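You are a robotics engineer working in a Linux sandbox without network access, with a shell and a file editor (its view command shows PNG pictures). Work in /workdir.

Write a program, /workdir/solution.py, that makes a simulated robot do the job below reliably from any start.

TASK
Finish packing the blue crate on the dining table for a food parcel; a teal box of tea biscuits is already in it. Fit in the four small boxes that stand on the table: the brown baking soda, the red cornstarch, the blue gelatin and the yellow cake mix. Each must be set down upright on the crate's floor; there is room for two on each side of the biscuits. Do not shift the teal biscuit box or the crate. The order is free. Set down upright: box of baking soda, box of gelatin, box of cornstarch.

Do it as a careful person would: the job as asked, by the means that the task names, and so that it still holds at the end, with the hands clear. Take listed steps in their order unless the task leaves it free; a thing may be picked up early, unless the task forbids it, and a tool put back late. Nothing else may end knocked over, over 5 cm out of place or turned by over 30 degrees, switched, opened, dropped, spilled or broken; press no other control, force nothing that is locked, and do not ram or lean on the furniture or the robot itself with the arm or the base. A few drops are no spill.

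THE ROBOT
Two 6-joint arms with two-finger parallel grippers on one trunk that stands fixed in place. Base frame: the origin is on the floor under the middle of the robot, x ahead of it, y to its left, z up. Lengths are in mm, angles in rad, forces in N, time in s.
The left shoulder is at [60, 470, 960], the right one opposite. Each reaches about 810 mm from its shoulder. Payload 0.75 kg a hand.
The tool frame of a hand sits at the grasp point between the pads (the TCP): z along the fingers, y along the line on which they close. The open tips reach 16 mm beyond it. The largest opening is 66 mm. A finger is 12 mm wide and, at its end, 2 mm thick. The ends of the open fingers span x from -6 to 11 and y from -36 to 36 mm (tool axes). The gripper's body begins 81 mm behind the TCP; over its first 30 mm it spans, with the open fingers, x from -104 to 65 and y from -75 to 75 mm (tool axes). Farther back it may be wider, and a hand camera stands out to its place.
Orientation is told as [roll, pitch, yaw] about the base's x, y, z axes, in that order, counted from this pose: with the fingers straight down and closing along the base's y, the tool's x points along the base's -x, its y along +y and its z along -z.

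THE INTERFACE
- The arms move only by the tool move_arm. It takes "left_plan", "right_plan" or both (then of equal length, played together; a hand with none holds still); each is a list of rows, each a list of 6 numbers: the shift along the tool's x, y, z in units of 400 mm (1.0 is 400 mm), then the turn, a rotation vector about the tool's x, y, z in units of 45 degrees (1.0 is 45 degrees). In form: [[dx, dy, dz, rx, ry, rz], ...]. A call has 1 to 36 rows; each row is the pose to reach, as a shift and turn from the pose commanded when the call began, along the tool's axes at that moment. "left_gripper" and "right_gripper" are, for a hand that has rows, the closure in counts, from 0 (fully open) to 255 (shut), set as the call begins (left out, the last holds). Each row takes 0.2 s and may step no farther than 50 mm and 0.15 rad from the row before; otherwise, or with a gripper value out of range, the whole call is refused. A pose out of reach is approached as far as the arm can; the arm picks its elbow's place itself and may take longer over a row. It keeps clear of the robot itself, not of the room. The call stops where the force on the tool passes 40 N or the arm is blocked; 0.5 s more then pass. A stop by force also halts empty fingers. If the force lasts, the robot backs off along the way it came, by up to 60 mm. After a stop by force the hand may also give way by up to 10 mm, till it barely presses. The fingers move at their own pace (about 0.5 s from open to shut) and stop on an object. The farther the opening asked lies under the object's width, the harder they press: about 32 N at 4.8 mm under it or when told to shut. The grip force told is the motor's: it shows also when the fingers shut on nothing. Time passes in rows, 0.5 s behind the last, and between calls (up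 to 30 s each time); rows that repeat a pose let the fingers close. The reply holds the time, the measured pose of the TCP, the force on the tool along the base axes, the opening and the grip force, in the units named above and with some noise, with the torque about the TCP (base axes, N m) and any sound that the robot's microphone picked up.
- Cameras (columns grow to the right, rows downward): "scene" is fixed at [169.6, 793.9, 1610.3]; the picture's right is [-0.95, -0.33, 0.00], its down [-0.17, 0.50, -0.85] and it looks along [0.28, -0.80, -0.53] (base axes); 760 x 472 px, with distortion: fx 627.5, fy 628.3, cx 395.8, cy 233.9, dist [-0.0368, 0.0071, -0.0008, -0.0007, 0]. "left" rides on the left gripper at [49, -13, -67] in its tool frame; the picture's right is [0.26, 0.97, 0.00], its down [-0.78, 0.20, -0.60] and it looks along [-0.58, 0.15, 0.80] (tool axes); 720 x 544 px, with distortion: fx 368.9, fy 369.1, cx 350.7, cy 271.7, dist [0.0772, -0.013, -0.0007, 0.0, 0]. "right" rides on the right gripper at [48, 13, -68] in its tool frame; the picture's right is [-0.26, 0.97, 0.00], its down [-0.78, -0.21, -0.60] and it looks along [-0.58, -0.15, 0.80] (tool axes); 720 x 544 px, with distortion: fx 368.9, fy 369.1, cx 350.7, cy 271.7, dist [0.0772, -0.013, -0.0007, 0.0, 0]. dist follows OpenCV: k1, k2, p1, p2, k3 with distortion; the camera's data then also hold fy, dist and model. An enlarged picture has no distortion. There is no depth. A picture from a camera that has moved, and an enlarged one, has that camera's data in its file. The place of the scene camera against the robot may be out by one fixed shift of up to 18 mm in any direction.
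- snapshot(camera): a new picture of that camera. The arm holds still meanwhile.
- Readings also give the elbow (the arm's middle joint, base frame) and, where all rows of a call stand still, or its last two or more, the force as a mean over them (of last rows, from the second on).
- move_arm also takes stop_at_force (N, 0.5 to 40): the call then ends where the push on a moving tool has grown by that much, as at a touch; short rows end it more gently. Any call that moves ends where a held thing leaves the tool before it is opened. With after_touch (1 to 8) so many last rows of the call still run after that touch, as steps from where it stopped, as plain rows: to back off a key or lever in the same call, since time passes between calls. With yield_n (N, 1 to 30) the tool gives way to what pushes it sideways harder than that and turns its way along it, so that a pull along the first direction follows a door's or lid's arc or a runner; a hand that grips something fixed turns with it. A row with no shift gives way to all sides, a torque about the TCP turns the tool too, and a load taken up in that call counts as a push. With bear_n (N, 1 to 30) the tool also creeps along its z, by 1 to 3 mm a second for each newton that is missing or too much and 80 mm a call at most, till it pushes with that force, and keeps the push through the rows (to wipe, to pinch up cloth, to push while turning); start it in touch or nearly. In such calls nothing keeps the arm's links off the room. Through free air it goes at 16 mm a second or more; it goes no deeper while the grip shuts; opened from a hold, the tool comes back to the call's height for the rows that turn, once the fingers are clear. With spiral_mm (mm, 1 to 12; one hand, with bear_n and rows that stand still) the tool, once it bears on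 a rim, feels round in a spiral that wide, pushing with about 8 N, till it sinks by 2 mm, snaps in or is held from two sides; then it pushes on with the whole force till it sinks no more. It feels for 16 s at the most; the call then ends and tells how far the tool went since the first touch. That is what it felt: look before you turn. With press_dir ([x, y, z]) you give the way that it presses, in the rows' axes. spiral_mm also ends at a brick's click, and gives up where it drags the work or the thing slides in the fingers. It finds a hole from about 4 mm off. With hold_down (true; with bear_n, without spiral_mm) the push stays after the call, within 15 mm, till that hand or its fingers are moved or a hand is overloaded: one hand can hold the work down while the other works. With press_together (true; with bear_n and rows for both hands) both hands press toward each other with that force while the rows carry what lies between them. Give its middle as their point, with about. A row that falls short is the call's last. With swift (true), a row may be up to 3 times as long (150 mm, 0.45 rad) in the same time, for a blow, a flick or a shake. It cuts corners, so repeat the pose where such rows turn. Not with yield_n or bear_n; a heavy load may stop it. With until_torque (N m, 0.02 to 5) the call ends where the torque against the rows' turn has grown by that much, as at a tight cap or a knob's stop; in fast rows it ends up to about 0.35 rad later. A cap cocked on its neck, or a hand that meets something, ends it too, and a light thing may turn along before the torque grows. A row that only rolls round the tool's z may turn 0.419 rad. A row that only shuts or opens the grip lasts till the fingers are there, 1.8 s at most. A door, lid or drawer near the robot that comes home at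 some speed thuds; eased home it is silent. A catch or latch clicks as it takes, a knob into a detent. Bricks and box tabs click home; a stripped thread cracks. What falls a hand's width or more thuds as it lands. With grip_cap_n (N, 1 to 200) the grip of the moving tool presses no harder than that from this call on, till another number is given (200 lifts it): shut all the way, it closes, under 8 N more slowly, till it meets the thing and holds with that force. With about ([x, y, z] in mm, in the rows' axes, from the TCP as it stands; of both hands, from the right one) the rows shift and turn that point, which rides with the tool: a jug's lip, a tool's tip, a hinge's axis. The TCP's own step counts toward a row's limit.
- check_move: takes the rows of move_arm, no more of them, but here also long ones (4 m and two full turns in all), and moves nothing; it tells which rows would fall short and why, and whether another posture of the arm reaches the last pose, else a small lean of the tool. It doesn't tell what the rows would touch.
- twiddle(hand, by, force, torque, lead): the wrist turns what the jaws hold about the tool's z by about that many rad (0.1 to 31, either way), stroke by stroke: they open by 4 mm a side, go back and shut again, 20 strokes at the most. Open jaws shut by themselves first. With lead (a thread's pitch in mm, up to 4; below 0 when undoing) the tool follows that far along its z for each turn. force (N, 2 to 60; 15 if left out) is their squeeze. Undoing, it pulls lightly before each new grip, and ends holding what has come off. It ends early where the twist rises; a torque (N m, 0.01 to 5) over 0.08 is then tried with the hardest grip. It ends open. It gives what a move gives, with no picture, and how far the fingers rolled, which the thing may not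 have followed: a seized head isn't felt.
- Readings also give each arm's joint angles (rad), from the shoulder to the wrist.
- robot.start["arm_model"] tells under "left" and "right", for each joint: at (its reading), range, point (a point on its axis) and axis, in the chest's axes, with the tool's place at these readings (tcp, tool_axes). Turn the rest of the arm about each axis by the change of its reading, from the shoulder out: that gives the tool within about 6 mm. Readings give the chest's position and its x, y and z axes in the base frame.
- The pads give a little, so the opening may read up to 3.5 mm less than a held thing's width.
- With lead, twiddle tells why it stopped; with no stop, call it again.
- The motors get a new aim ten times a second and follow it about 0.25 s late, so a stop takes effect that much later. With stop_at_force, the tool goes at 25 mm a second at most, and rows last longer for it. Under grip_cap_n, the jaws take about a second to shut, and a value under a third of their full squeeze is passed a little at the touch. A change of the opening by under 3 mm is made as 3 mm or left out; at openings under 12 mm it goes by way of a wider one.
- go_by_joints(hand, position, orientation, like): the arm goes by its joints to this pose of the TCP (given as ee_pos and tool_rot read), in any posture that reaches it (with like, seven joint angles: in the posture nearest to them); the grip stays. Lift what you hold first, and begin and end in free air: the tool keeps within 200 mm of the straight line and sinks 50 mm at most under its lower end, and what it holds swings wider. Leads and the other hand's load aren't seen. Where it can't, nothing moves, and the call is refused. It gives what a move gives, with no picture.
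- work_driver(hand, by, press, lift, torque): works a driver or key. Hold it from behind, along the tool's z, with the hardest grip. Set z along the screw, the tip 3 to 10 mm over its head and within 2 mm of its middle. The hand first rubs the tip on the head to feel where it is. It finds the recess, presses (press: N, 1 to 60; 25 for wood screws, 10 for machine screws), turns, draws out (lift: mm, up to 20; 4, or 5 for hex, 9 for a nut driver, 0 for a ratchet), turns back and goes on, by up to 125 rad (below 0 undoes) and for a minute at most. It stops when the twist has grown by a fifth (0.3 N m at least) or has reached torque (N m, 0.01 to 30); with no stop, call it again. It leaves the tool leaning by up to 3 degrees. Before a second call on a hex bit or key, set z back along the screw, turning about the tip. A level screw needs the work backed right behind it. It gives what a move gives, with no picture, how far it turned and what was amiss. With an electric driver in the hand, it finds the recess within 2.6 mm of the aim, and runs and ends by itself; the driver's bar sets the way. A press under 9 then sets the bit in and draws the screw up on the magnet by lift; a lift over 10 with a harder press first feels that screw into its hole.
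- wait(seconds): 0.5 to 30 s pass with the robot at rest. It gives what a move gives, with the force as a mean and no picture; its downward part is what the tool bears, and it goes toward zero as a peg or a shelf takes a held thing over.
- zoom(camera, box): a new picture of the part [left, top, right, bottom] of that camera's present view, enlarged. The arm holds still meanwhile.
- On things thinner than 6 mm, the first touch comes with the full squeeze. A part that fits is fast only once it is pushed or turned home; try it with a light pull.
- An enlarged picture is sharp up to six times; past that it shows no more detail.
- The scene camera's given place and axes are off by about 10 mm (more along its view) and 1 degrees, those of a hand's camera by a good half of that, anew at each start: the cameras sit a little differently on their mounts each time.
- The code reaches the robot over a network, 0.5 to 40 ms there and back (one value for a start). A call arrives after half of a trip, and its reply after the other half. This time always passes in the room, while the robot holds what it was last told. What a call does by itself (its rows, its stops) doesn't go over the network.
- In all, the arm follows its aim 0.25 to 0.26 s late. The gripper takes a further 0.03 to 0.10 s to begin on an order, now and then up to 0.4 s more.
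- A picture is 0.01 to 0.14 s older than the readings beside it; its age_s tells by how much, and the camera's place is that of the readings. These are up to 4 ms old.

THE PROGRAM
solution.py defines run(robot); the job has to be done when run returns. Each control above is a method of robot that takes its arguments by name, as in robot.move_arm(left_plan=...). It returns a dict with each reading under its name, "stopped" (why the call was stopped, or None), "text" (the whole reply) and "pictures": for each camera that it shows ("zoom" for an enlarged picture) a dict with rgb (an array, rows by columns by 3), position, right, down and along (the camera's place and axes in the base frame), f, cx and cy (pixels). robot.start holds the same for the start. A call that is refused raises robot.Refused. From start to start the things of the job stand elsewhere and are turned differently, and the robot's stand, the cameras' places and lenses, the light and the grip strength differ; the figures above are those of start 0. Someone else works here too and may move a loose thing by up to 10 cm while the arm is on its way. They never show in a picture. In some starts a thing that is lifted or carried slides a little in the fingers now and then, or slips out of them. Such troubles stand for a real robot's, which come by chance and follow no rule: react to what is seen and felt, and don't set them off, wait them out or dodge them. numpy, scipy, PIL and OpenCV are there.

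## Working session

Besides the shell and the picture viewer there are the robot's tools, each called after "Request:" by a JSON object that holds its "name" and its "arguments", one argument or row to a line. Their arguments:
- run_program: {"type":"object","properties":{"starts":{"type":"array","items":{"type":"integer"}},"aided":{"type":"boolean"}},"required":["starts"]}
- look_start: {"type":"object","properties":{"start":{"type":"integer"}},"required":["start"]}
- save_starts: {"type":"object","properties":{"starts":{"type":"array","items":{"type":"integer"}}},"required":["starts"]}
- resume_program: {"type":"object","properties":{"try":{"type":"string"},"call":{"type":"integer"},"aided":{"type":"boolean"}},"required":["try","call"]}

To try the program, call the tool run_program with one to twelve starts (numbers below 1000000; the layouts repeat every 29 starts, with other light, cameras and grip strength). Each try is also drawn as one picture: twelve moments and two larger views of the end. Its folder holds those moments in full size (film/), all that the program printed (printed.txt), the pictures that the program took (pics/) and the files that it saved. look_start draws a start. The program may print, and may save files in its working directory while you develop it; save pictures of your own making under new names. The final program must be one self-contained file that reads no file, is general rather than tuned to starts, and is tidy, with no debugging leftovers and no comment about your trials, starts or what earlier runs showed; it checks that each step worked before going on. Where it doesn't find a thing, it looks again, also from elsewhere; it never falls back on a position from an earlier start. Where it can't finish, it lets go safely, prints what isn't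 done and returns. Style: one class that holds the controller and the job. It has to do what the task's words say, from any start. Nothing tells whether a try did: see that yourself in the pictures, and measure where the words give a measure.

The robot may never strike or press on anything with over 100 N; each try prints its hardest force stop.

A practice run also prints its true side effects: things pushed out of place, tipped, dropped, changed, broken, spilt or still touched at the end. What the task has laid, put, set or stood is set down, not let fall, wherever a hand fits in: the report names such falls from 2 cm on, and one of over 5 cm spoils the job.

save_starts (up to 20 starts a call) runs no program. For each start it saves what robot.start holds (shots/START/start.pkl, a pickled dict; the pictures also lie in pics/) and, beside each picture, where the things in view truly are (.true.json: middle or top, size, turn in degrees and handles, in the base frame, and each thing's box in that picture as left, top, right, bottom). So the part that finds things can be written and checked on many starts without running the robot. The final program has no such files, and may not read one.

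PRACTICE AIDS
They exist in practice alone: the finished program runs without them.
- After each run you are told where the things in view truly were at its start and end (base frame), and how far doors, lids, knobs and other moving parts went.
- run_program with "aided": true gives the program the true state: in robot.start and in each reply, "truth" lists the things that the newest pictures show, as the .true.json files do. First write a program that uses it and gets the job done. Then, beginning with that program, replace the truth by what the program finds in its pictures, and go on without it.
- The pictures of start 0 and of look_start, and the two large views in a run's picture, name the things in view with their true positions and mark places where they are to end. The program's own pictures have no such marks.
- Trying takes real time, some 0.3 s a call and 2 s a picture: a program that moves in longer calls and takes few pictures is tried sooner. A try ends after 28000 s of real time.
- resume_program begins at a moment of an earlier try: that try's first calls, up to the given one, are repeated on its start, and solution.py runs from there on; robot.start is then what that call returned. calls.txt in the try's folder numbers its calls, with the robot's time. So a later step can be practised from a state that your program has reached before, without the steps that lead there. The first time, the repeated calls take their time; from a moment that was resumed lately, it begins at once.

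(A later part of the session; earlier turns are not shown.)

View /workdir/pics/m0.png

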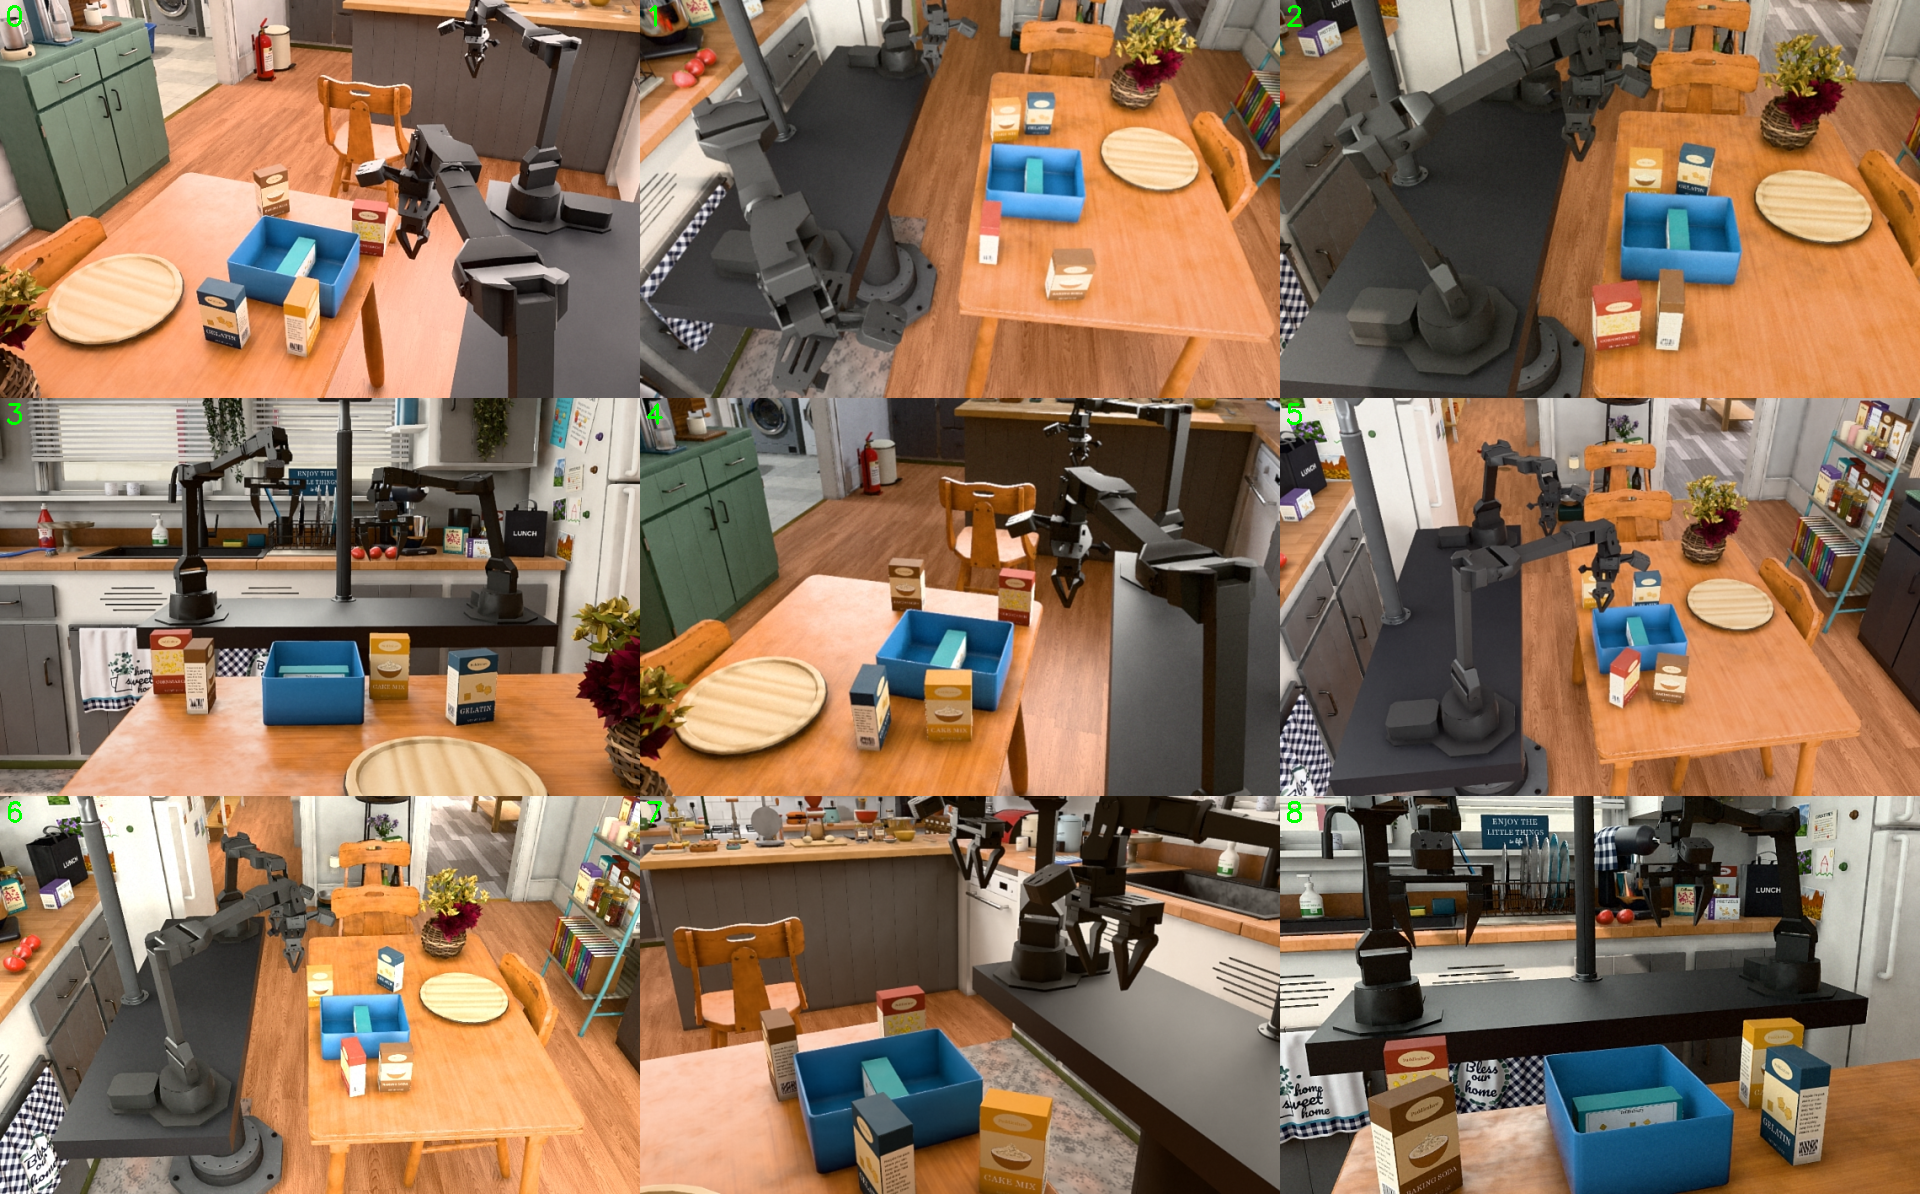

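```bash
cd /workdir; sed -n 150,300p layouts.txt | sed 's/\[85.0, 45.0, 140.0\]//; s/\[755.0, 895.0\]//; s/box of //' | cut -c1-130
```

```text
     cornstarch [476.0, -305.0, 825.0]  45.0 
     gelatin [569.0, 221.0, 825.0]  -85.0 
     tea biscuits [530.0, -100.0, 794.0] [150.0, 45.0, 70.0] 90.0 [759.0, 829.0]
     recycling crate [530.0, -100.0, 805.0] [260.0, 200.0, 100.0] 0.0 [755.0, 855.0]
22 L [289.4, 20.2, 1049.4] R [379.7, -401.3, 1090.3] cam [ 980.7 -689.8 1166.1] [-0.0, 0.0, 960.1]
     baking soda [618.0, -439.0, 825.0]  -105.0 
     cake mix [414.0, 33.0, 825.0]  45.0 
     cornstarch [365.0, -404.0, 825.0]  -89.0 
     gelatin [550.0, 70.0, 825.0]  0.0 
     tea biscuits [480.0, -150.0, 794.0] [150.0, 45.0, 70.0] 90.0 [759.0, 829.0]
     recycling crate [480.0, -150.0, 805.0] [260.0, 200.0, 100.0] 0.0 [755.0, 855.0]
23 L [275.9, 90.5, 1085.1] R [314.6, -730.0, 1036.7] cam [ -431.5 -1635.   1277.7] [-0.0, 0.0, 959.9]
     baking soda [650.0, -270.0, 825.0]  0.0 
     cake mix [499.0, 263.0, 825.0]  -42.0 
     cornstarch [533.0, -276.0, 825.0]  90.0 
     gelatin [680.0, 192.0, 825.0]  -71.0 
     tea biscuits [580.0, -50.0, 794.0] [150.0, 45.0, 70.0] 90.0 [759.0, 829.0]
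     recycling crate [580.0, -50.0, 805.0] [260.0, 200.0, 100.0] 0.0 [755.0, 855.0]
24 L [290.3, 5.2, 1049.3] R [243.2, -780.8, 1090.3] cam [ 345.4 -937.6 1700.2] [0.1, 0.0, 960.0]
     baking soda [607.0, -403.0, 825.0]  138.0 
     cake mix [479.0, 193.0, 825.0]  176.0 
     cornstarch [439.0, -504.0, 825.0]  -176.0 
     gelatin [600.0, 70.0, 825.0]  0.0 
     tea biscuits [530.0, -150.0, 794.0] [150.0, 45.0, 70.0] 90.0 [759.0, 829.0]
     recycling crate [530.0, -150.0, 805.0] [260.0, 200.0, 100.0] 0.0 [755.0, 855.0]
25 L [282.6, 65.3, 1050.7] R [269.0, -764.5, 1050.4] cam [1739.7 -457.1 1349.5] [0.1, -0.1, 959.9]
     baking soda [697.0, -451.0, 825.0]  -95.0 
     cake mix [458.0, 122.0, 825.0]  91.0 
     cornstarch [457.0, -410.0, 825.0]  102.0 
     gelatin [658.0, 244.0, 825.0]  174.0 
     tea biscuits [580.0, -100.0, 794.0] [150.0, 45.0, 70.0] 90.0 [759.0, 829.0]
     recycling crate [580.0, -100.0, 805.0] [260.0, 200.0, 100.0] 0.0 [755.0, 855.0]
26 L [283.8, 60.5, 1050.0] R [288.6, -752.7, 1037.6] cam [ 167.8 -963.3 1561.4] [-0.1, -0.1, 960.0]
     baking soda [638.0, -276.0, 825.0]  -41.0 
     cake mix [450.0, 142.0, 825.0]  6.0 
     cornstarch [513.0, -376.0, 825.0]  -7.0 
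     gelatin [600.0, 170.0, 825.0]  0.0 
     tea biscuits [530.0, -50.0, 794.0] [150.0, 45.0, 70.0] 90.0 [759.0, 829.0]
     recycling crate [530.0, -50.0, 805.0] [260.0, 200.0, 100.0] 0.0 [755.0, 855.0]
27 L [272.8, 99.0, 1072.2] R [294.9, -748.9, 1062.8] cam [1255.  -751.7 1184.7] [-0.0, -0.1, 959.8]
     baking soda [685.0, -353.0, 825.0]  -91.0 
     cake mix [457.0, 179.0, 825.0]  -163.0 
     cornstarch [518.0, -304.0, 825.0]  1.0 
     gelatin [563.0, 232.0, 825.0]  48.0 
     recycling crate [580.0, -100.0, 805.0] [260.0, 200.0, 100.0] 0.0 [755.0, 855.0]
28 L [289.9, 10.6, 1049.1] R [330.8, -329.6, 1082.3] cam [ 911.   792.1 1615.6] [-0.2, 0.0, 960.1]
     baking soda [560.0, -499.0, 825.0]  -176.0 
     cake mix [456.0, 171.0, 825.0]  17.0 
     cornstarch [450.0, -370.0, 825.0]  0.0 
     gelatin [582.0, 22.0, 825.0]  -100.0 
     tea biscuits [530.0, -150.0, 794.0] [150.0, 45.0, 70.0] 90.0 [759.0, 829.0]
     recycling crate [530.0, -150.0, 805.0] [260.0, 200.0, 100.0] 0.0 [755.0, 855.0]
29 L [281.5, 69.7, 1050.6] R [222.1, -685.1, 1146.3] cam [  561.1 -1056.   1518.7] [0.1, -0.1, 959.9]
     baking soda [757.0, -353.0, 825.0]  -129.0 
     cake mix [493.0, 76.0, 825.0]  -87.0 
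     cornstarch [447.0, -270.0, 825.0]  -174.0 
     gelatin [650.0, 120.0, 825.0]  0.0 
     tea biscuits [580.0, -100.0, 794.0] [150.0, 45.0, 70.0] 90.0 [759.0, 829.0]
     recycling crate [580.0, -100.0, 805.0] [260.0, 200.0, 100.0] 0.0 [755.0, 855.0]
30 L [335.5, 115.4, 1050.4] R [283.9, -758.9, 1088.3] cam [ 677.8 -940.7 1646.2] [0.1, -0.1, 960.0]
     baking soda [660.0, -422.0, 825.0]  -172.0 
     cake mix [483.0, 165.0, 825.0]  -167.0 
     cornstarch [472.0, -318.0, 825.0]  -90.0 
     gelatin [593.0, 213.0, 825.0]  -174.0 
     tea biscuits [580.0, -100.0, 794.0] [150.0, 45.0, 70.0] 90.0 [759.0, 829.0]
     recycling crate [580.0, -100.0, 805.0] [260.0, 200.0, 100.0] 0.0 [755.0, 855.0]
31 L [288.8, 29.4, 1050.3] R [312.4, -279.1, 1132.5] cam [ 758.7 1554.1 2047.5] [-0.1, 0.1, 959.9]
     baking soda [452.0, -390.0, 825.0]  90.0 
     cake mix [400.0, 70.0, 825.0]  0.0 
     cornstarch [349.0, -413.0, 825.0]  14.0 
     gelatin [534.0, 96.0, 825.0]  164.0 
     tea biscuits [480.0, -150.0, 794.0] [150.0, 45.0, 70.0] 90.0 [759.0, 829.0]
     recycling crate [480.0, -150.0, 805.0] [260.0, 200.0, 100.0] 0.0 [755.0, 855.0]
32 L [287.0, 42.0, 1049.9] R [360.2, -212.9, 1052.0] cam [1738.6 -518.4 1850.3] [-0.1, -0.2, 960.0]
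     baking soda [556.0, -340.0, 825.0]  -180.0 
     cake mix [503.0, 67.0, 825.0]  86.0 
     cornstarch [460.0, -424.0, 825.0]  -86.0 
     gelatin [635.0, 216.0, 825.0]  -76.0 
     tea biscuits [530.0, -100.0, 794.0] [150.0, 45.0, 70.0] 90.0 [759.0, 829.0]
     recycling crate [530.0, -100.0, 805.0] [260.0, 200.0, 100.0] 0.0 [755.0, 855.0]
33 L [278.7, 81.2, 1089.0] R [247.2, -662.4, 1125.8] cam [ 207.9  826.4 1739.2] [0.1, 0.1, 960.0]
     baking soda [720.0, -262.0, 825.0]  6.0 
     cake mix [476.0, 176.0, 825.0]  13.0 
     cornstarch [424.0, -268.0, 825.0]  179.0 
     gelatin [619.0, 215.0, 825.0]  -82.0 
     tea biscuits [530.0, 0.0, 794.0] [150.0, 45.0, 70.0] 90.0 [759.0, 829.0]
     recycling crate [530.0, 0.0, 805.0] [260.0, 200.0, 100.0] 0.0 [755.0, 855.0]
34 L [289.3, 19.0, 1049.5] R [353.4, -223.8, 1051.8] cam [ 468.9 -740.5 1476.2] [-0.1, 0.1, 960.0]
     baking soda [582.0, -362.0, 825.0]  -18.0 
     cake mix [429.0, 112.0, 825.0]  0.0 
     cornstarch [458.0, -343.0, 825.0]  50.0 
     gelatin [600.0, 70.0, 825.0]  0.0 
     tea biscuits [530.0, -150.0, 794.0] [150.0, 45.0, 70.0] 90.0 [759.0, 829.0]
     recycling crate [530.0, -150.0, 805.0] [260.0, 200.0, 100.0] 0.0 [755.0, 855.0]
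35 L [289.4, 23.8, 1049.2] R [279.8, -216.9, 1149.6] cam [ 326.3 -894.8 1209.7] [-0.0, -0.0, 959.9]
     baking soda [600.0, -370.0, 825.0]  0.0 
     cake mix [402.0, 56.0, 825.0]  -178.0 
     cornstarch [485.0, -361.0, 825.0]  -78.0 
     gelatin [654.0, 154.0, 825.0]  128.0 
     tea biscuits [530.0, -150.0, 794.0] [150.0, 45.0, 70.0] 90.0 [759.0, 829.0]
     recycling crate [530.0, -150.0, 805.0] [260.0, 200.0, 100.0] 0.0 [755.0, 855.0]
36 L [289.6, 12.9, 1048.8] R [202.9, -697.6, 1141.9] cam [1484.5  384.  1284.7] [-0.0, -0.1, 959.9]
     baking soda [674.0, -316.0, 825.0]  -85.0 
     cake mix [416.0, 78.0, 825.0]  -40.0 
     cornstarch [442.0, -350.0, 825.0]  0.0 
     gelatin [581.0, 32.0, 825.0]  99.0 
     tea biscuits [530.0, -150.0, 794.0] [150.0, 45.0, 70.0] 90.0 [759.0, 829.0]
     recycling crate [530.0, -150.0, 805.0] [260.0, 200.0, 100.0] 0.0 [755.0, 855.0]
37 L [288.2, 34.0, 1080.9] R [347.5, -233.0, 1088.8] cam [1660.7 -250.5 1906.3] [0.1, -0.0, 960.0]
     baking soda [579.0, -375.0, 825.0]  129.0 
     cake mix [459.0, 169.0, 825.0]  84.0 
     cornstarch [406.0, -386.0, 825.0]  93.0 
     gelatin [600.0, 120.0, 825.0]  0.0 
     tea biscuits [530.0, -100.0, 794.0] [150.0, 45.0, 70.0] 90.0 [759.0, 829.0]
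     recycling crate [530.0, -100.0, 805.0] [260.0, 200.0, 100.0] 0.0 [755.0, 855.0]
38 L [289.9, 17.7, 1049.7] R [345.5, -307.7, 1052.2] cam [ 602.3  670.9 1173.1] [-0.1, -0.1, 960.0]
     baking soda [681.0, -362.0, 825.0]  -161.0 
     cake mix [427.0, 113.0, 825.0]  133.0 
     cornstarch [424.0, -381.0, 825.0]  -2.0 
     gelatin [600.0, 70.0, 825.0]  0.0 
     tea biscuits [530.0, -150.0, 794.0] [150.0, 45.0, 70.0] 90.0 [759.0, 829.0]
     recycling crate [530.0, -150.0, 805.0] [260.0, 200.0, 100.0] 0.0 [755.0, 855.0]
39 L [326.5, 137.7, 1050.8] R [313.2, -731.4, 1038.8] cam [  17.6 -751.6 1643.8] [-0.0, 0.0, 960.1]
     baking soda [650.0, -270.0, 825.0]  0.0 
     cake mix [561.0, 262.0, 825.0]  143.0 
     cornstarch [500.0, -270.0, 825.0]  0.0 
     gelatin [686.0, 168.0, 825.0]  -53.0 
     tea biscuits [580.0, -50.0, 794.0] [150.0, 45.0, 70.0] 90.0 [759.0, 829.0]
     recycling crate [580.0, -50.0, 805.0] [260.0, 200.0, 100.0] 0.0 [755.0, 855.0]
```

View /workdir/pics/m1.png

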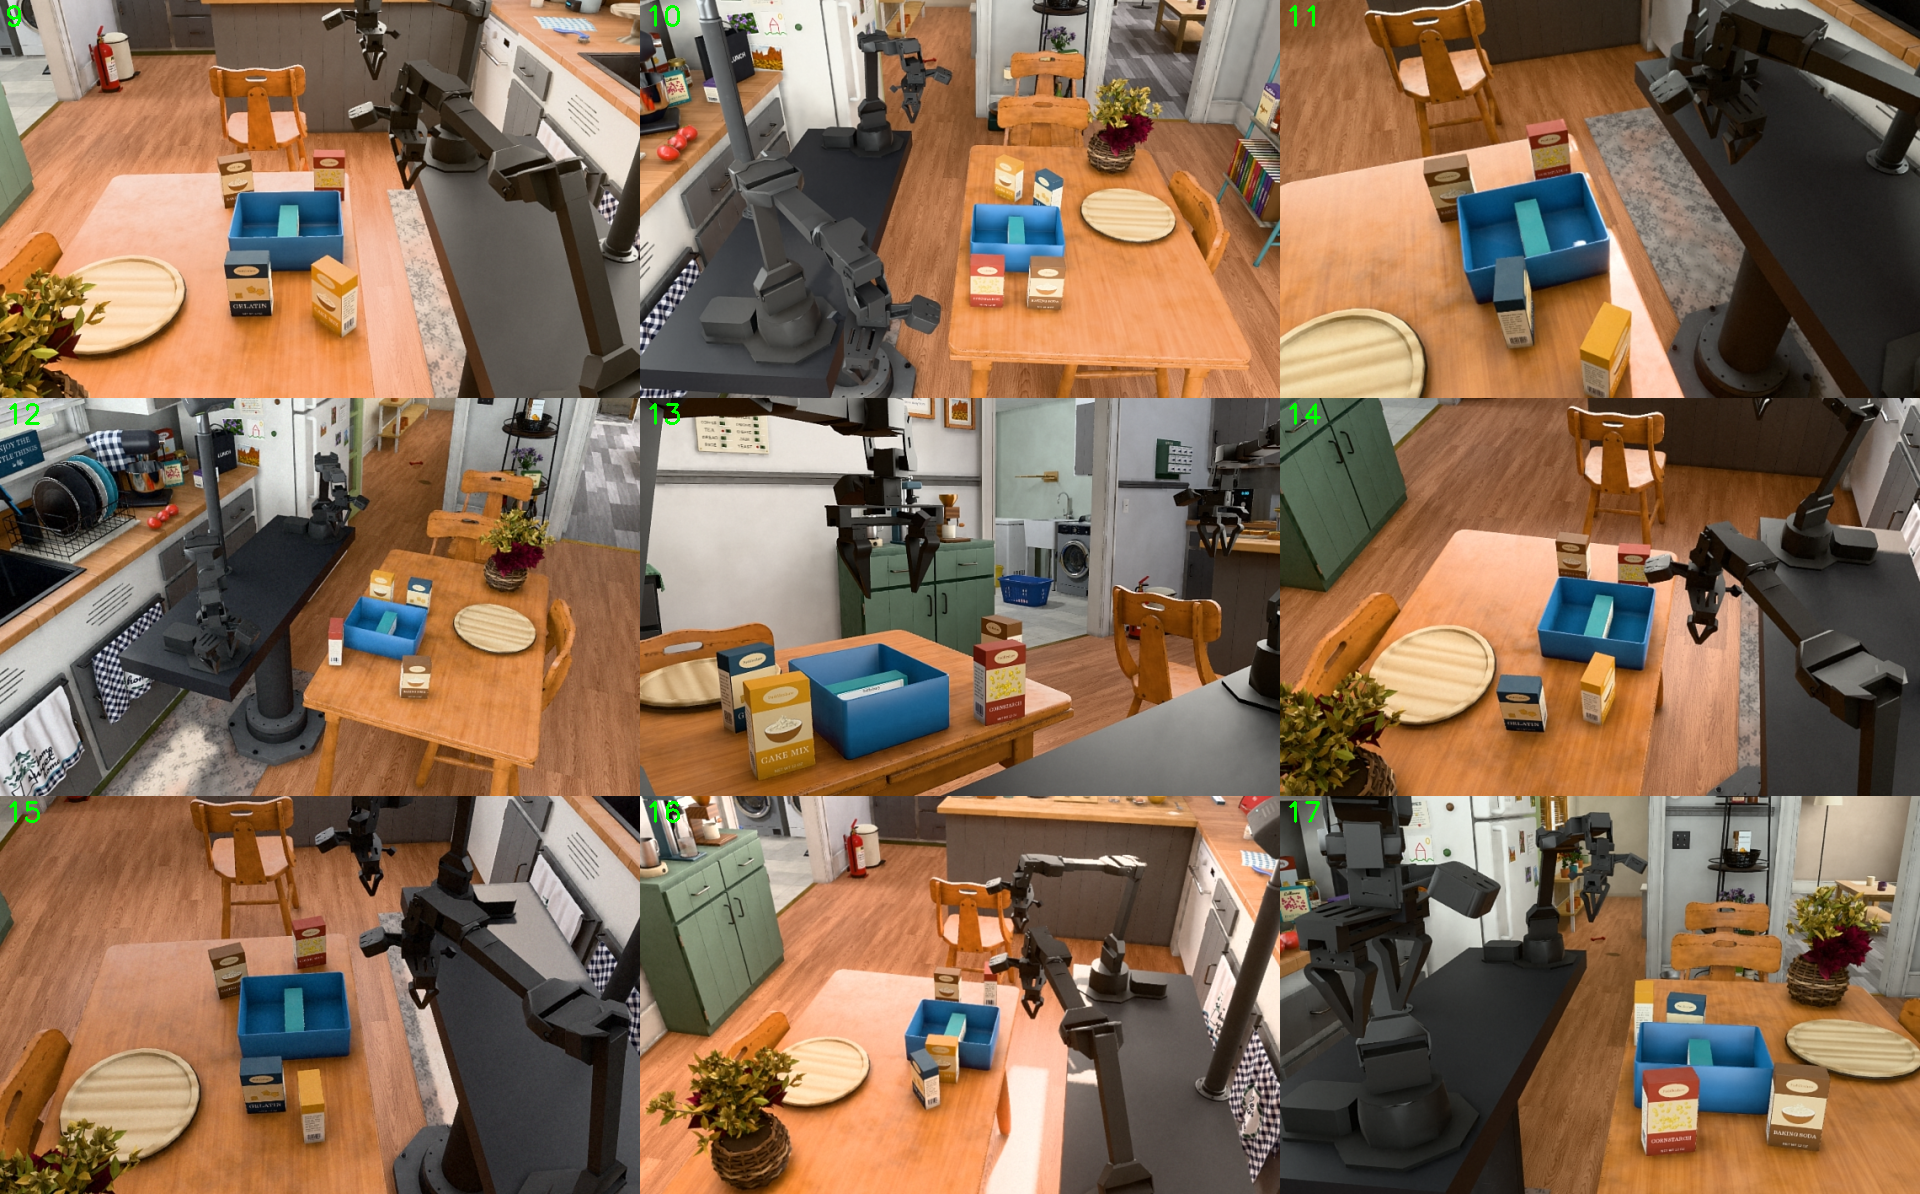

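View /workdir/pics/m2.png

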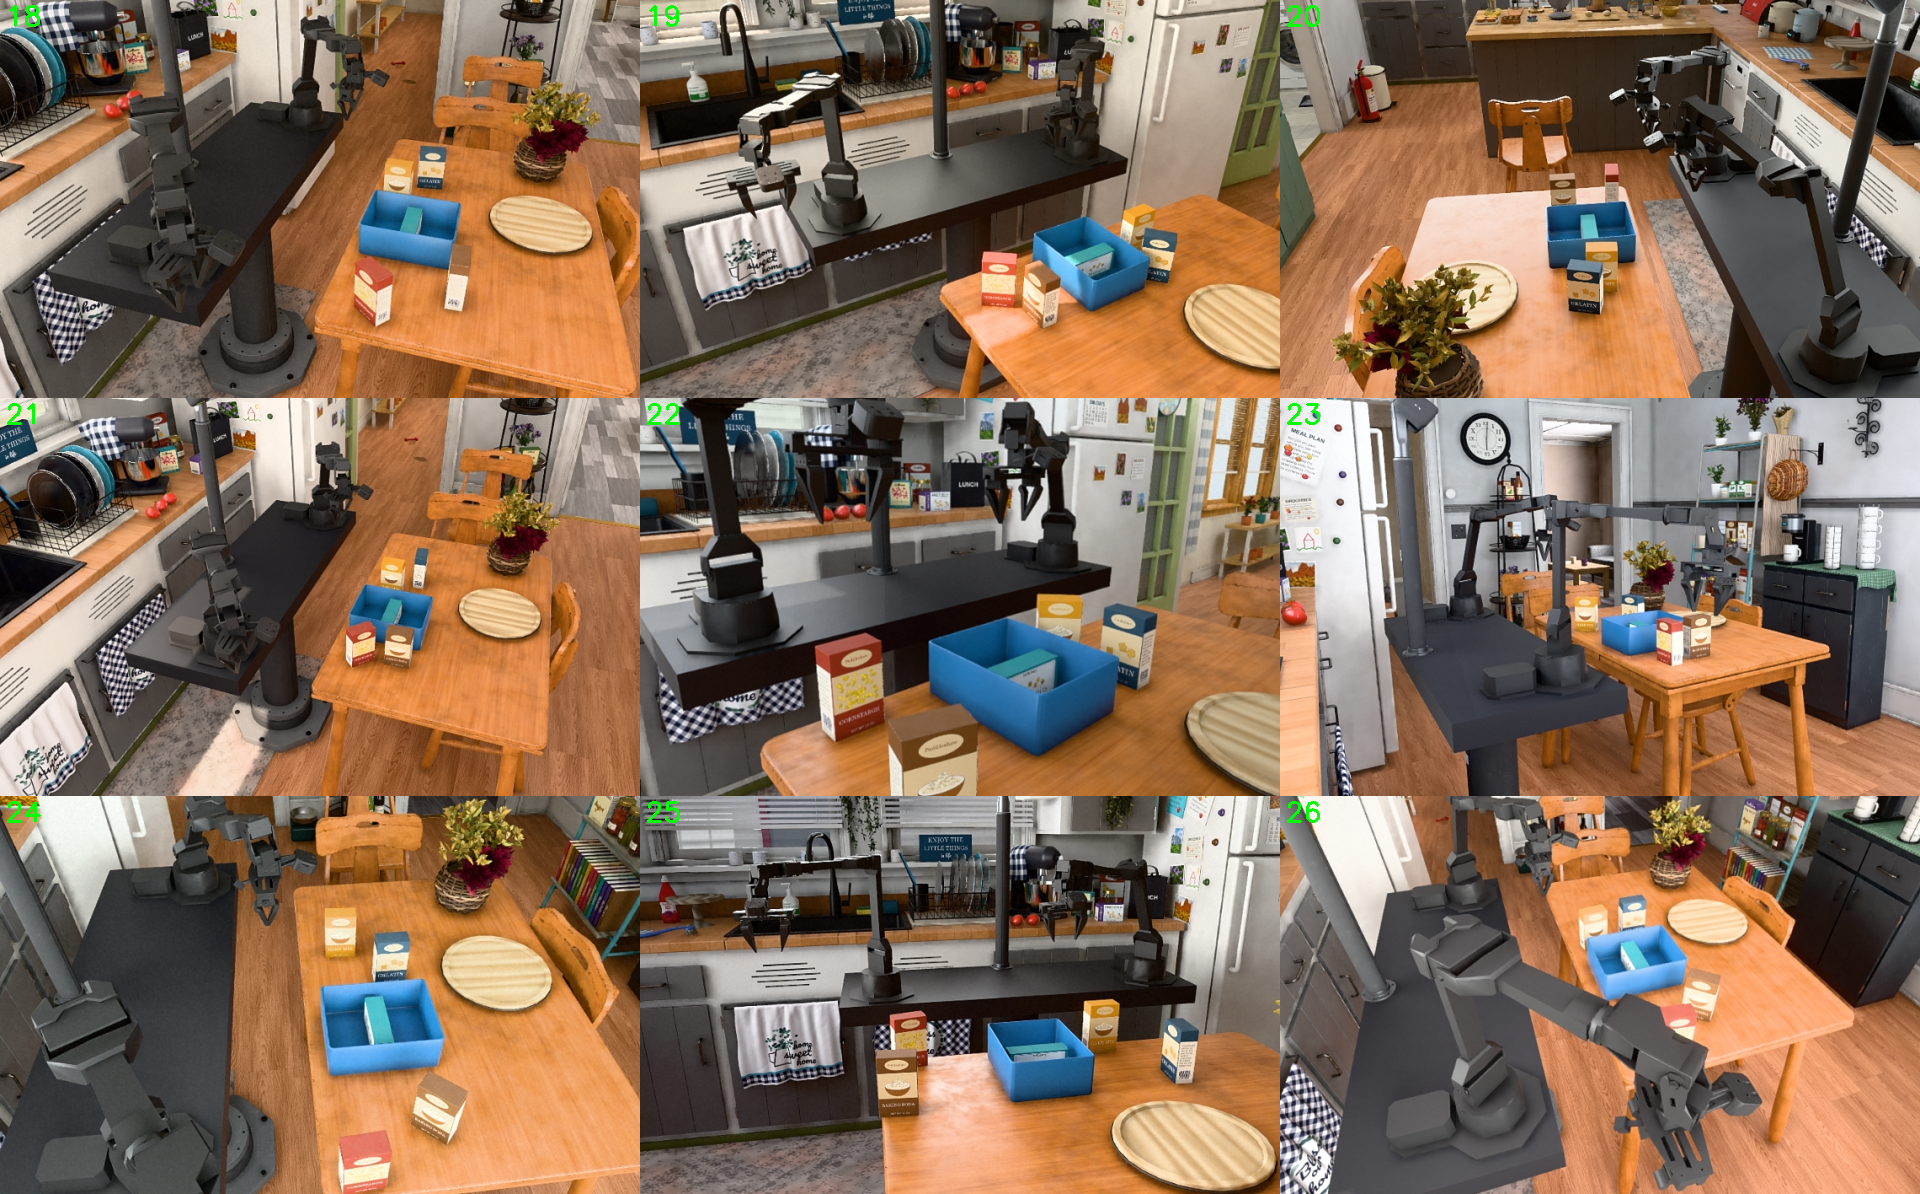

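```bash
cd /workdir; pip list 2>/dev/null | head -40; which gcc g++ cc; python3 -c "
import pickle,numpy as np
np.set_printoptions(precision=3,suppress=True,linewidth=200)
for s in range(0,40,3):
    d=pickle.load(open(f'shots/{s}/start.pkl','rb'))
    for h in ['left','right']:
        m=d['arm_model'][h]; P=np.array(m['point']); t=np.array(m['tcp'])
        n=np.linalg.norm
        p=d['pictures'][h]
        from scipy.spatial.transform import Rotation as Ro
        R=Ro.from_euler('xyz',d[h+'_tool_rot']).as_matrix()@np.diag([-1,1,-1])
        print(s,h,P[1],round(n(P[3]-P[1]),1),round(n(P[5]-P[3]),1),round(n(t-P[5]),1),np.array(m['axis'])[[0,6],2],R.T@(p['position']-d[h+'_ee_pos']),R.T@p['along'],p['f'],p['cx'],p['cy'],p['rgb'].shape,p['dist'][:2])
    p=d['pictures']['scene'];print('   ',p['f'],p['rgb'].shape,p['dist'],p['model'])
"
```

```text
0 left [ 60. 470.   0.] 305.9 300.0 199.7 [-1.  1.] [ 48.747 -12.953 -67.707] [-0.578  0.152  0.801] 368.9 350.7 271.7 (544, 720, 3) [ 0.077 -0.013]
0 right [  60. -470.    0.] 305.8 300.0 199.7 [ 1. -1.] [ 47.602  12.954 -67.93 ] [-0.578 -0.154  0.801] 368.9 350.7 271.7 (544, 720, 3) [ 0.077 -0.013]
    627.5 (472, 760, 3) [-0.037  0.007 -0.001 -0.001  0.   ] radial
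3 left [ 60. 470.   0.] 305.9 300.0 199.7 [-1.  1.] [ 47.845 -12.511 -68.99 ] [-0.576  0.153  0.803] 368.9 350.7 271.7 (544, 720, 3) [ 0.077 -0.013]
3 right [  60. -470.    0.] 305.9 300.0 199.7 [ 1. -1.] [ 47.047  12.853 -68.177] [-0.576 -0.153  0.803] 368.9 350.7 271.7 (544, 720, 3) [ 0.077 -0.013]
    627.5 (472, 760, 3) [-0.037  0.007 -0.001 -0.001  0.   ] radial
6 left [ 60. 470.   0.] 305.9 299.9 199.8 [-1.  1.] [ 48.044 -12.337 -68.84 ] [-0.577  0.152  0.802] 368.9 350.7 271.7 (544, 720, 3) [ 0.077 -0.013]
6 right [  60. -470.    0.] 305.8 300.0 199.7 [ 1. -1.] [ 47.454  12.455 -67.792] [-0.578 -0.153  0.802] 368.9 350.7 271.7 (544, 720, 3) [ 0.077 -0.013]
    627.5 (472, 760, 3) [-0.037  0.007 -0.001 -0.001  0.   ] radial
9 left [ 60. 470.   0.] 305.8 300.1 199.8 [-1.  1.] [ 47.443 -12.739 -68.749] [-0.576  0.152  0.803] 368.9 350.7 271.7 (544, 720, 3) [ 0.077 -0.013]
9 right [  60. -470.    0.] 305.9 299.9 199.7 [ 1. -1.] [ 47.814  12.755 -68.026] [-0.576 -0.153  0.803] 368.9 350.7 271.7 (544, 720, 3) [ 0.077 -0.013]
    627.5 (472, 760, 3) [-0.037  0.007 -0.001 -0.001  0.   ] radial
12 left [ 60. 470.   0.] 305.9 299.9 199.7 [-1.  1.] [ 47.48  -12.577 -68.625] [-0.578  0.153  0.801] 368.9 350.7 271.7 (544, 720, 3) [ 0.077 -0.013]
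12 right [  60. -470.    0.] 305.9 300.0 199.7 [ 1. -1.] [ 47.751  12.351 -67.813] [-0.578 -0.153  0.802] 368.9 350.7 271.7 (544, 720, 3) [ 0.077 -0.013]
    627.5 (472, 760, 3) [-0.037  0.007 -0.001 -0.001  0.   ] radial
15 left [ 60. 470.   0.] 305.9 300.0 199.7 [-1.  1.] [ 47.107 -12.509 -69.188] [-0.576  0.151  0.803] 368.9 350.7 271.7 (544, 720, 3) [ 0.077 -0.013]
15 right [  60. -470.    0.] 305.9 300.0 199.8 [ 1. -1.] [ 47.644  12.425 -67.057] [-0.576 -0.154  0.803] 368.9 350.7 271.7 (544, 720, 3) [ 0.077 -0.013]
    627.5 (472, 760, 3) [-0.037  0.007 -0.001 -0.001  0.   ] radial
18 left [ 60. 470.   0.] 305.9 300.0 199.7 [-1.  1.] [ 47.781 -12.751 -68.671] [-0.576  0.152  0.803] 368.9 350.7 271.7 (544, 720, 3) [ 0.077 -0.013]
18 right [  60. -470.    0.] 305.9 300.0 199.7 [ 1.    -0.999] [ 47.384  12.845 -67.974] [-0.576 -0.153  0.803] 368.9 350.7 271.7 (544, 720, 3) [ 0.077 -0.013]
    627.5 (472, 760, 3) [-0.037  0.007 -0.001 -0.001  0.   ] radial
21 left [ 60. 470.   0.] 305.9 300.0 199.7 [-1.  1.] [ 47.856 -12.407 -68.794] [-0.577  0.154  0.802] 368.9 350.7 271.7 (544, 720, 3) [ 0.077 -0.013]
21 right [  60. -470.    0.] 305.8 300.0 199.7 [ 1.    -0.999] [ 47.525  12.502 -67.773] [-0.577 -0.153  0.802] 368.9 350.7 271.7 (544, 720, 3) [ 0.077 -0.013]
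    627.5 (472, 760, 3) [-0.037  0.007 -0.001 -0.001  0.   ] radial
24 left [ 60. 470.   0.] 305.9 299.9 199.7 [-1.  1.] [ 47.683 -12.174 -68.919] [-0.577  0.152  0.803] 368.9 350.7 271.7 (544, 720, 3) [ 0.077 -0.013]
24 right [  60. -470.    0.] 305.8 299.9 199.8 [ 1. -1.] [ 46.364  11.795 -66.074] [-0.577 -0.153  0.803] 368.9 350.7 271.7 (544, 720, 3) [ 0.077 -0.013]
    599.0 (472, 760, 3) [-0.037  0.007 -0.001 -0.001  0.   ] radial
27 left [ 60. 470.   0.] 305.8 300.0 199.7 [-1.  1.] [ 47.445 -12.742 -69.008] [-0.577  0.152  0.803] 368.9 350.7 271.7 (544, 720, 3) [ 0.077 -0.013]
27 right [  60. -470.    0.] 305.8 300.1 199.7 [ 1.    -0.999] [ 47.655  13.01  -68.039] [-0.577 -0.153  0.802] 368.9 350.7 271.7 (544, 720, 3) [ 0.077 -0.013]
    563.3 (472, 760, 3) [-0.037  0.007 -0.001 -0.001  0.   ] radial
30 left [ 60. 470.   0.] 305.9 300.0 199.7 [-1.  1.] [ 47.351 -13.21  -68.406] [-0.577  0.154  0.802] 368.9 350.7 271.7 (544, 720, 3) [ 0.077 -0.013]
30 right [  60. -470.    0.] 305.8 300.0 199.7 [ 1.    -0.999] [ 47.784  12.808 -67.987] [-0.578 -0.153  0.802] 368.9 350.7 271.7 (544, 720, 3) [ 0.077 -0.013]
    627.5 (472, 760, 3) [-0.037  0.007 -0.001 -0.001  0.   ] radial
33 left [ 60. 470.   0.] 305.9 300.0 199.7 [-1.  1.] [ 47.615 -12.843 -68.408] [-0.578  0.151  0.802] 368.9 350.7 271.7 (544, 720, 3) [ 0.077 -0.013]
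33 right [  60. -470.    0.] 305.9 300.0 199.8 [ 1. -1.] [ 47.137  12.885 -67.728] [-0.578 -0.155  0.801] 368.9 350.7 271.7 (544, 720, 3) [ 0.077 -0.013]
    627.5 (472, 760, 3) [-0.037  0.007 -0.001 -0.001  0.   ] radial
36 left [ 60. 470.   0.] 305.9 300.0 199.8 [-1.  1.] [ 47.055 -12.63  -68.856] [-0.577  0.154  0.802] 368.9 350.7 271.7 (544, 720, 3) [ 0.077 -0.013]
36 right [  60. -470.    0.] 305.9 300.0 199.8 [ 1. -1.] [ 47.856  12.403 -67.893] [-0.578 -0.15   0.802] 368.9 350.7 271.7 (544, 720, 3) [ 0.077 -0.013]
    627.5 (472, 760, 3) [-0.037  0.007 -0.001 -0.001  0.   ] radial
39 left [ 60. 470.   0.] 305.8 300.1 199.7 [-1.  1.] [ 47.606 -13.06  -68.808] [-0.577  0.153  0.802] 368.9 350.7 271.7 (544, 720, 3) [ 0.077 -0.013]
39 right [  60. -470.    0.] 305.8 300.0 199.7 [ 1.    -0.999] [ 47.646  13.113 -68.024] [-0.577 -0.152  0.803] 368.9 350.7 271.7 (544, 720, 3) [ 0.077 -0.013]
    454.0 (472, 760, 3) [-0.037  0.007 -0.001 -0.001  0.   ] radialwhich: no gcc in (/usr/local/sbin:/usr/local/bin:/usr/sbin:/usr/bin:/sbin:/bin)
which: no g++ in (/usr/local/sbin:/usr/local/bin:/usr/sbin:/usr/bin:/sbin:/bin)
which: no cc in (/usr/local/sbin:/usr/local/bin:/usr/sbin:/usr/bin:/sbin:/bin)
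```

```bash
mkdir -p /workdir/dev; cd /workdir; cat > dev/kin.py <<'EOF'
import numpy as np
from scipy.spatial.transform import Rotation as Rot
R0=np.diag([-1.,1,-1])
def Rx(a): c,s=np.cos(a),np.sin(a); return np.array([[1,0,0],[0,c,-s],[0,s,c]])
def Ry(a): c,s=np.cos(a),np.sin(a); return np.array([[c,0,s],[0,1,0],[-s,0,c]])
def Rz(a): c,s=np.cos(a),np.sin(a); return np.array([[c,-s,0],[s,c,0],[0,0,1]])
def T(R,p):
    M=np.eye(4); M[:3,:3]=R; M[:3,3]=p; return M
SH={'left':np.array([60.,470,960]),'right':np.array([60.,-470,960])}
SG={'left':-1,'right':1}
def fk(h,q):
    s=SG[h]; q=np.array(q,float)
    A=Rz(s*q[0])@Ry(q[1]); el=SH[h]+A@[60,0,300]
    B=A@Ry(q[3]); w=el+B@[0,0,300]
    C=B@Rz(s*q[4])@Ry(q[5])@Rz(s*q[6])
    return T(C,w+C@[0,0,199.7]),el,w
def ik(h,M,flip=False):
    s=SG[h]; w=M[:3,3]-199.7*M[:3,2]-SH[h]
    a=np.hypot(60,300); b=300; d=np.linalg.norm(w)
    if d>a+b: return None
    psi=np.arctan2(w[1],w[0]); r=np.hypot(w[0],w[1])
    th=np.arctan2(r,w[2]); be=np.arccos((a*a+d*d-b*b)/(2*a*d)); bend=np.pi-np.arccos((a*a+b*b-d*d)/(2*a*b))
    off=np.arctan2(60,300)
    q2=th-be-off; q4=bend+off
    W=(Rz(psi)@Ry(q2+q4)).T@M[:3,:3]
    q6=np.arccos(np.clip(W[2,2],-1,1)); q5=np.arctan2(W[1,2],W[0,2]); q7=np.arctan2(W[2,1],-W[2,0])
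    if flip: q6=-q6; q5-=np.pi*np.sign(q5); q7-=np.pi*np.sign(q7)
    return np.array([s*psi,q2,0,q4,s*q5,q6,s*q7])
def tool(az,al): return Rz(np.radians(az))@Ry(-np.radians(al))@R0
EOF
cat > solution.py <<'EOF'
import numpy as np, pickle
from scipy.spatial.transform import Rotation as Rot
R0=np.diag([-1.,1,-1])
def Ry(a): c,s=np.cos(a),np.sin(a); return np.array([[c,0,s],[0,1,0],[-s,0,c]])
def Rz(a): c,s=np.cos(a),np.sin(a); return np.array([[c,-s,0],[s,c,0],[0,0,1]])
def T(R,p):
    M=np.eye(4); M[:3,:3]=R; M[:3,3]=p; return M
def tool(az,al): return Rz(np.radians(az))@Ry(-np.radians(al))@R0
def pose(r,h): return T(Rot.from_euler('xyz',r[h+'_tool_rot']).as_matrix()@R0,r[h+'_ee_pos'])
def run(robot):
    log=[]
    cmd={h:pose(robot.start,h) for h in ('left','right')}
    last=[robot.start]
    def move(h,M,g=None):
        D=np.linalg.inv(cmd[h])@M; rv=Rot.from_matrix(D[:3,:3]).as_rotvec()
        n=int(max(np.linalg.norm(D[:3,3])/35,np.linalg.norm(rv)/0.12))+1
        rows=[list(D[:3,3]*k/n/400)+list(rv*k/n/(np.pi/4)) for k in range(1,n+1)]
        kw={h+'_plan':rows+[rows[-1]]}
        if g is not None: kw[h+'_gripper']=g
        r=robot.move_arm(**kw); cmd[h]=M; last[0]=r
        E=np.linalg.inv(M)@pose(r,h)
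        print(h,'err',(pose(r,h)[:3,3]-M[:3,3]).round(1),np.degrees(Rot.from_matrix(pose(r,h)[:3,:3]@M[:3,:3].T).as_rotvec()).round(2),r['stopped'],list(r['pictures']),r[h+'_joint angles'],r[h+'_wrist_force'])
        return r
    def snap(c):
        r=robot.snapshot(camera=c); log.append((c,r,dict(cmd))); return r
    r=move('left',T(tool(-45,0),[380,150,1120])); print(r['text']); print(r.keys())
    r=snap('left'); print(r['text']); print(r.keys())
    move('right',T(tool(30,0),[400,-350,1120])); snap('right'); snap('scene')
    r=robot.zoom(camera='scene',box=[300,0,620,200]); print(r['text']); print({k:(v if k!='rgb' else v.shape) for k,v in r['pictures']['zoom'].items()})
    for az,al,p in [(0,-20,[400,100,1100]),(-45,-10,[450,130,1100]),(-80,0,[470,130,1080]),(-90,10,[540,110,1030]),(-45,30,[520,50,1030]),(0,0,[330,0,1050]),(-45,0,[380,150,1120])]:
        move('left',T(tool(az,al),p)); snap('left')
    for az,al,p in [(0,-20,[400,-250,1100]),(45,-10,[450,-300,1100]),(80,0,[500,-330,1080]),(90,10,[540,-300,1030]),(45,30,[520,-250,1030]),(0,0,[330,-150,1050]),(30,0,[400,-350,1120])]:
        move('right',T(tool(az,al),p)); snap('right')
    print(robot.check_move(right_plan=[[0,0,2,0,0,0]])['text'])
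    r=robot.go_by_joints(hand='right',position=[450,-350,1050],orientation=[0,-1.0,0]); print(r['text'])
    r=robot.wait(seconds=1); print(r['text'])
    pickle.dump(log,open('log.pkl','wb'))
EOF
```

```text
(no output)
```

Request:
{"name": "run_program", "arguments": {
  "starts": [3],
  "aided": true
}}

```text
start 3: the program ran to its end; ended at 34 s after 37 calls; force stops 0; side effects: none; picture: runs/003_start3/film.png
truly, at the start (base frame, mm): box of baking soda middle [556.0, -340.0, 825.0], turned -180.0 degrees; recycling crate middle [530.0, -100.0, 805.0], turned 0.0 degrees; box of gelatin middle [635.0, 216.0, 825.0], turned -76.0 degrees; box of cornstarch middle [460.0, -424.0, 825.0], turned -86.0 degrees; box of cake mix middle [503.0, 67.0, 825.0], turned 86.0 degrees; box of tea biscuits middle [530.0, -100.0, 794.0], turned 90.0 degrees
truly, at the end (base frame, mm): box of baking soda middle [556.0, -340.0, 825.0], turned -180.0 degrees; recycling crate middle [530.0, -100.0, 805.0], turned 0.0 degrees; box of gelatin middle [635.0, 216.0, 825.0], turned -76.0 degrees; box of cornstarch middle [460.0, -424.0, 825.0], turned -86.0 degrees; box of cake mix middle [503.0, 67.0, 825.0], turned 86.0 degrees; box of tea biscuits middle [530.0, -100.0, 794.0], turned 90.0 degrees
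-1.5  1.8] [ 0.38 -0.18 -0.14] None [] [0.489, 0.403, 0.0, 0.906, 0.195, 2.128, 0.567] [-18.2, -10.1, -11.6]
right err [  2.2   2.6 -10.9] [-0.15  1.51  0.03] None [] [0.438, 0.415, 0.0, 0.902, -0.056, 2.012, -0.368] [22.0, 10.8, 9.7]
right err [ 2.6  1.5 -7.4] [-0.2   1.14 -0.31] None [] [0.309, 0.414, 0.0, 0.949, 0.002, 1.798, -1.084] [16.1, 6.6, 6.7]
right err [-3.   0.4  3.3] [ 0.2   0.28 -0.34] None [] [0.276, 0.511, 0.0, 0.935, 0.173, 1.649, -1.272] [-21.1, -6.3, -6.5]
right err [  1.9   0.2 -12.6] [-0.24  1.59  0.05] None [] [0.363, 0.232, 0.0, 1.491, 0.257, 0.977, -0.517] [19.1, 5.8, 2.4]
right err [ 2.8 -2.8  4. ] [ 0.29 -0.17  0.12] None [] [0.86, 0.199, 0.0, 1.333, 0.0, 1.604, 0.859] [-10.2, -12.6, -7.4]
right err [  2.1  -0.4 -10.4] [-0.21  1.4   0.02] None [] [0.335, 0.042, 0.0, 1.354, 0.003, 1.772, -0.188] [-0.7, 0.7, -8.1]
right hand would fall short: row 1 (row 1: joint 2 at its end (1 is at the shoulder); short by 188.0 mm and 0.0 rad; no clear posture reaches the last pose from here)
time_s: 32.7
left_ee_pos: [321.3, 143.0, 1120.3]
left_tool_rot: [-0.005, -0.082, -0.665]
left_wrist_force: [6.7, -7.8, 2.0]
left_wrist_torque: [-0.09, -0.15, 0.05]
left_width: 66.0
left_grasp_force: 0.0
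left_joint angles: [0.902, 0.18, 0.0, 1.138, -0.014, 1.744, 0.234]
left_elbow: [129.0, 382.1, 1244.9]
right_ee_pos: [451.6, -350.2, 1038.7]
right_tool_rot: [-0.021, -0.972, 0.007]
right_wrist_force: [11.8, 6.6, 1.8]
right_wrist_torque: [-0.08, 0.2, -0.32]
right_width: 66.0
right_grasp_force: 0.1
right_joint angles: [0.497, -0.26, 0.0, 2.22, -1.019, 0.497, 1.255]
right_elbow: [43.0, -479.0, 1265.0]
chest position: [0.2, -0.1, 959.9]
chest axes: [[1.0, 0.0, 0.0], [0.0, 1.0, 0.0], [0.0, 0.0, 1.0]]
time_s: 34.2
left_ee_pos: [321.3, 143.1, 1120.5]
left_tool_rot: [-0.005, -0.082, -0.665]
left_wrist_force: [5.8, -6.9, 1.2]
left_mean force: [5.21, -7.03, 1.86]
left_wrist_torque: [-0.07, -0.12, 0.05]
left_width: 66.0
left_grasp_force: 0.1
left_joint angles: [0.902, 0.18, 0.0, 1.14, -0.014, 1.744, 0.234]
left_elbow: [129.0, 382.1, 1244.9]
right_ee_pos: [451.1, -349.7, 1038.5]
right_tool_rot: [-0.026, -0.972, 0.019]
right_wrist_force: [7.8, 6.0, -0.3]
right_mean force: [8.72, 6.31, -0.64]
right_wrist_torque: [-0.23, 0.05, -0.28]
right_width: 66.0
right_grasp_force: 0.0
right_joint angles: [0.497, -0.264, 0.0, 2.224, -1.019, 0.494, 1.248]
right_elbow: [42.0, -480.0, 1265.2]
chest position: [0.2, -0.1, 959.9]
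chest axes: [[1.0, 0.0, 0.0], [0.0, 1.0, 0.0], [0.0, 0.0, 1.0]]
```

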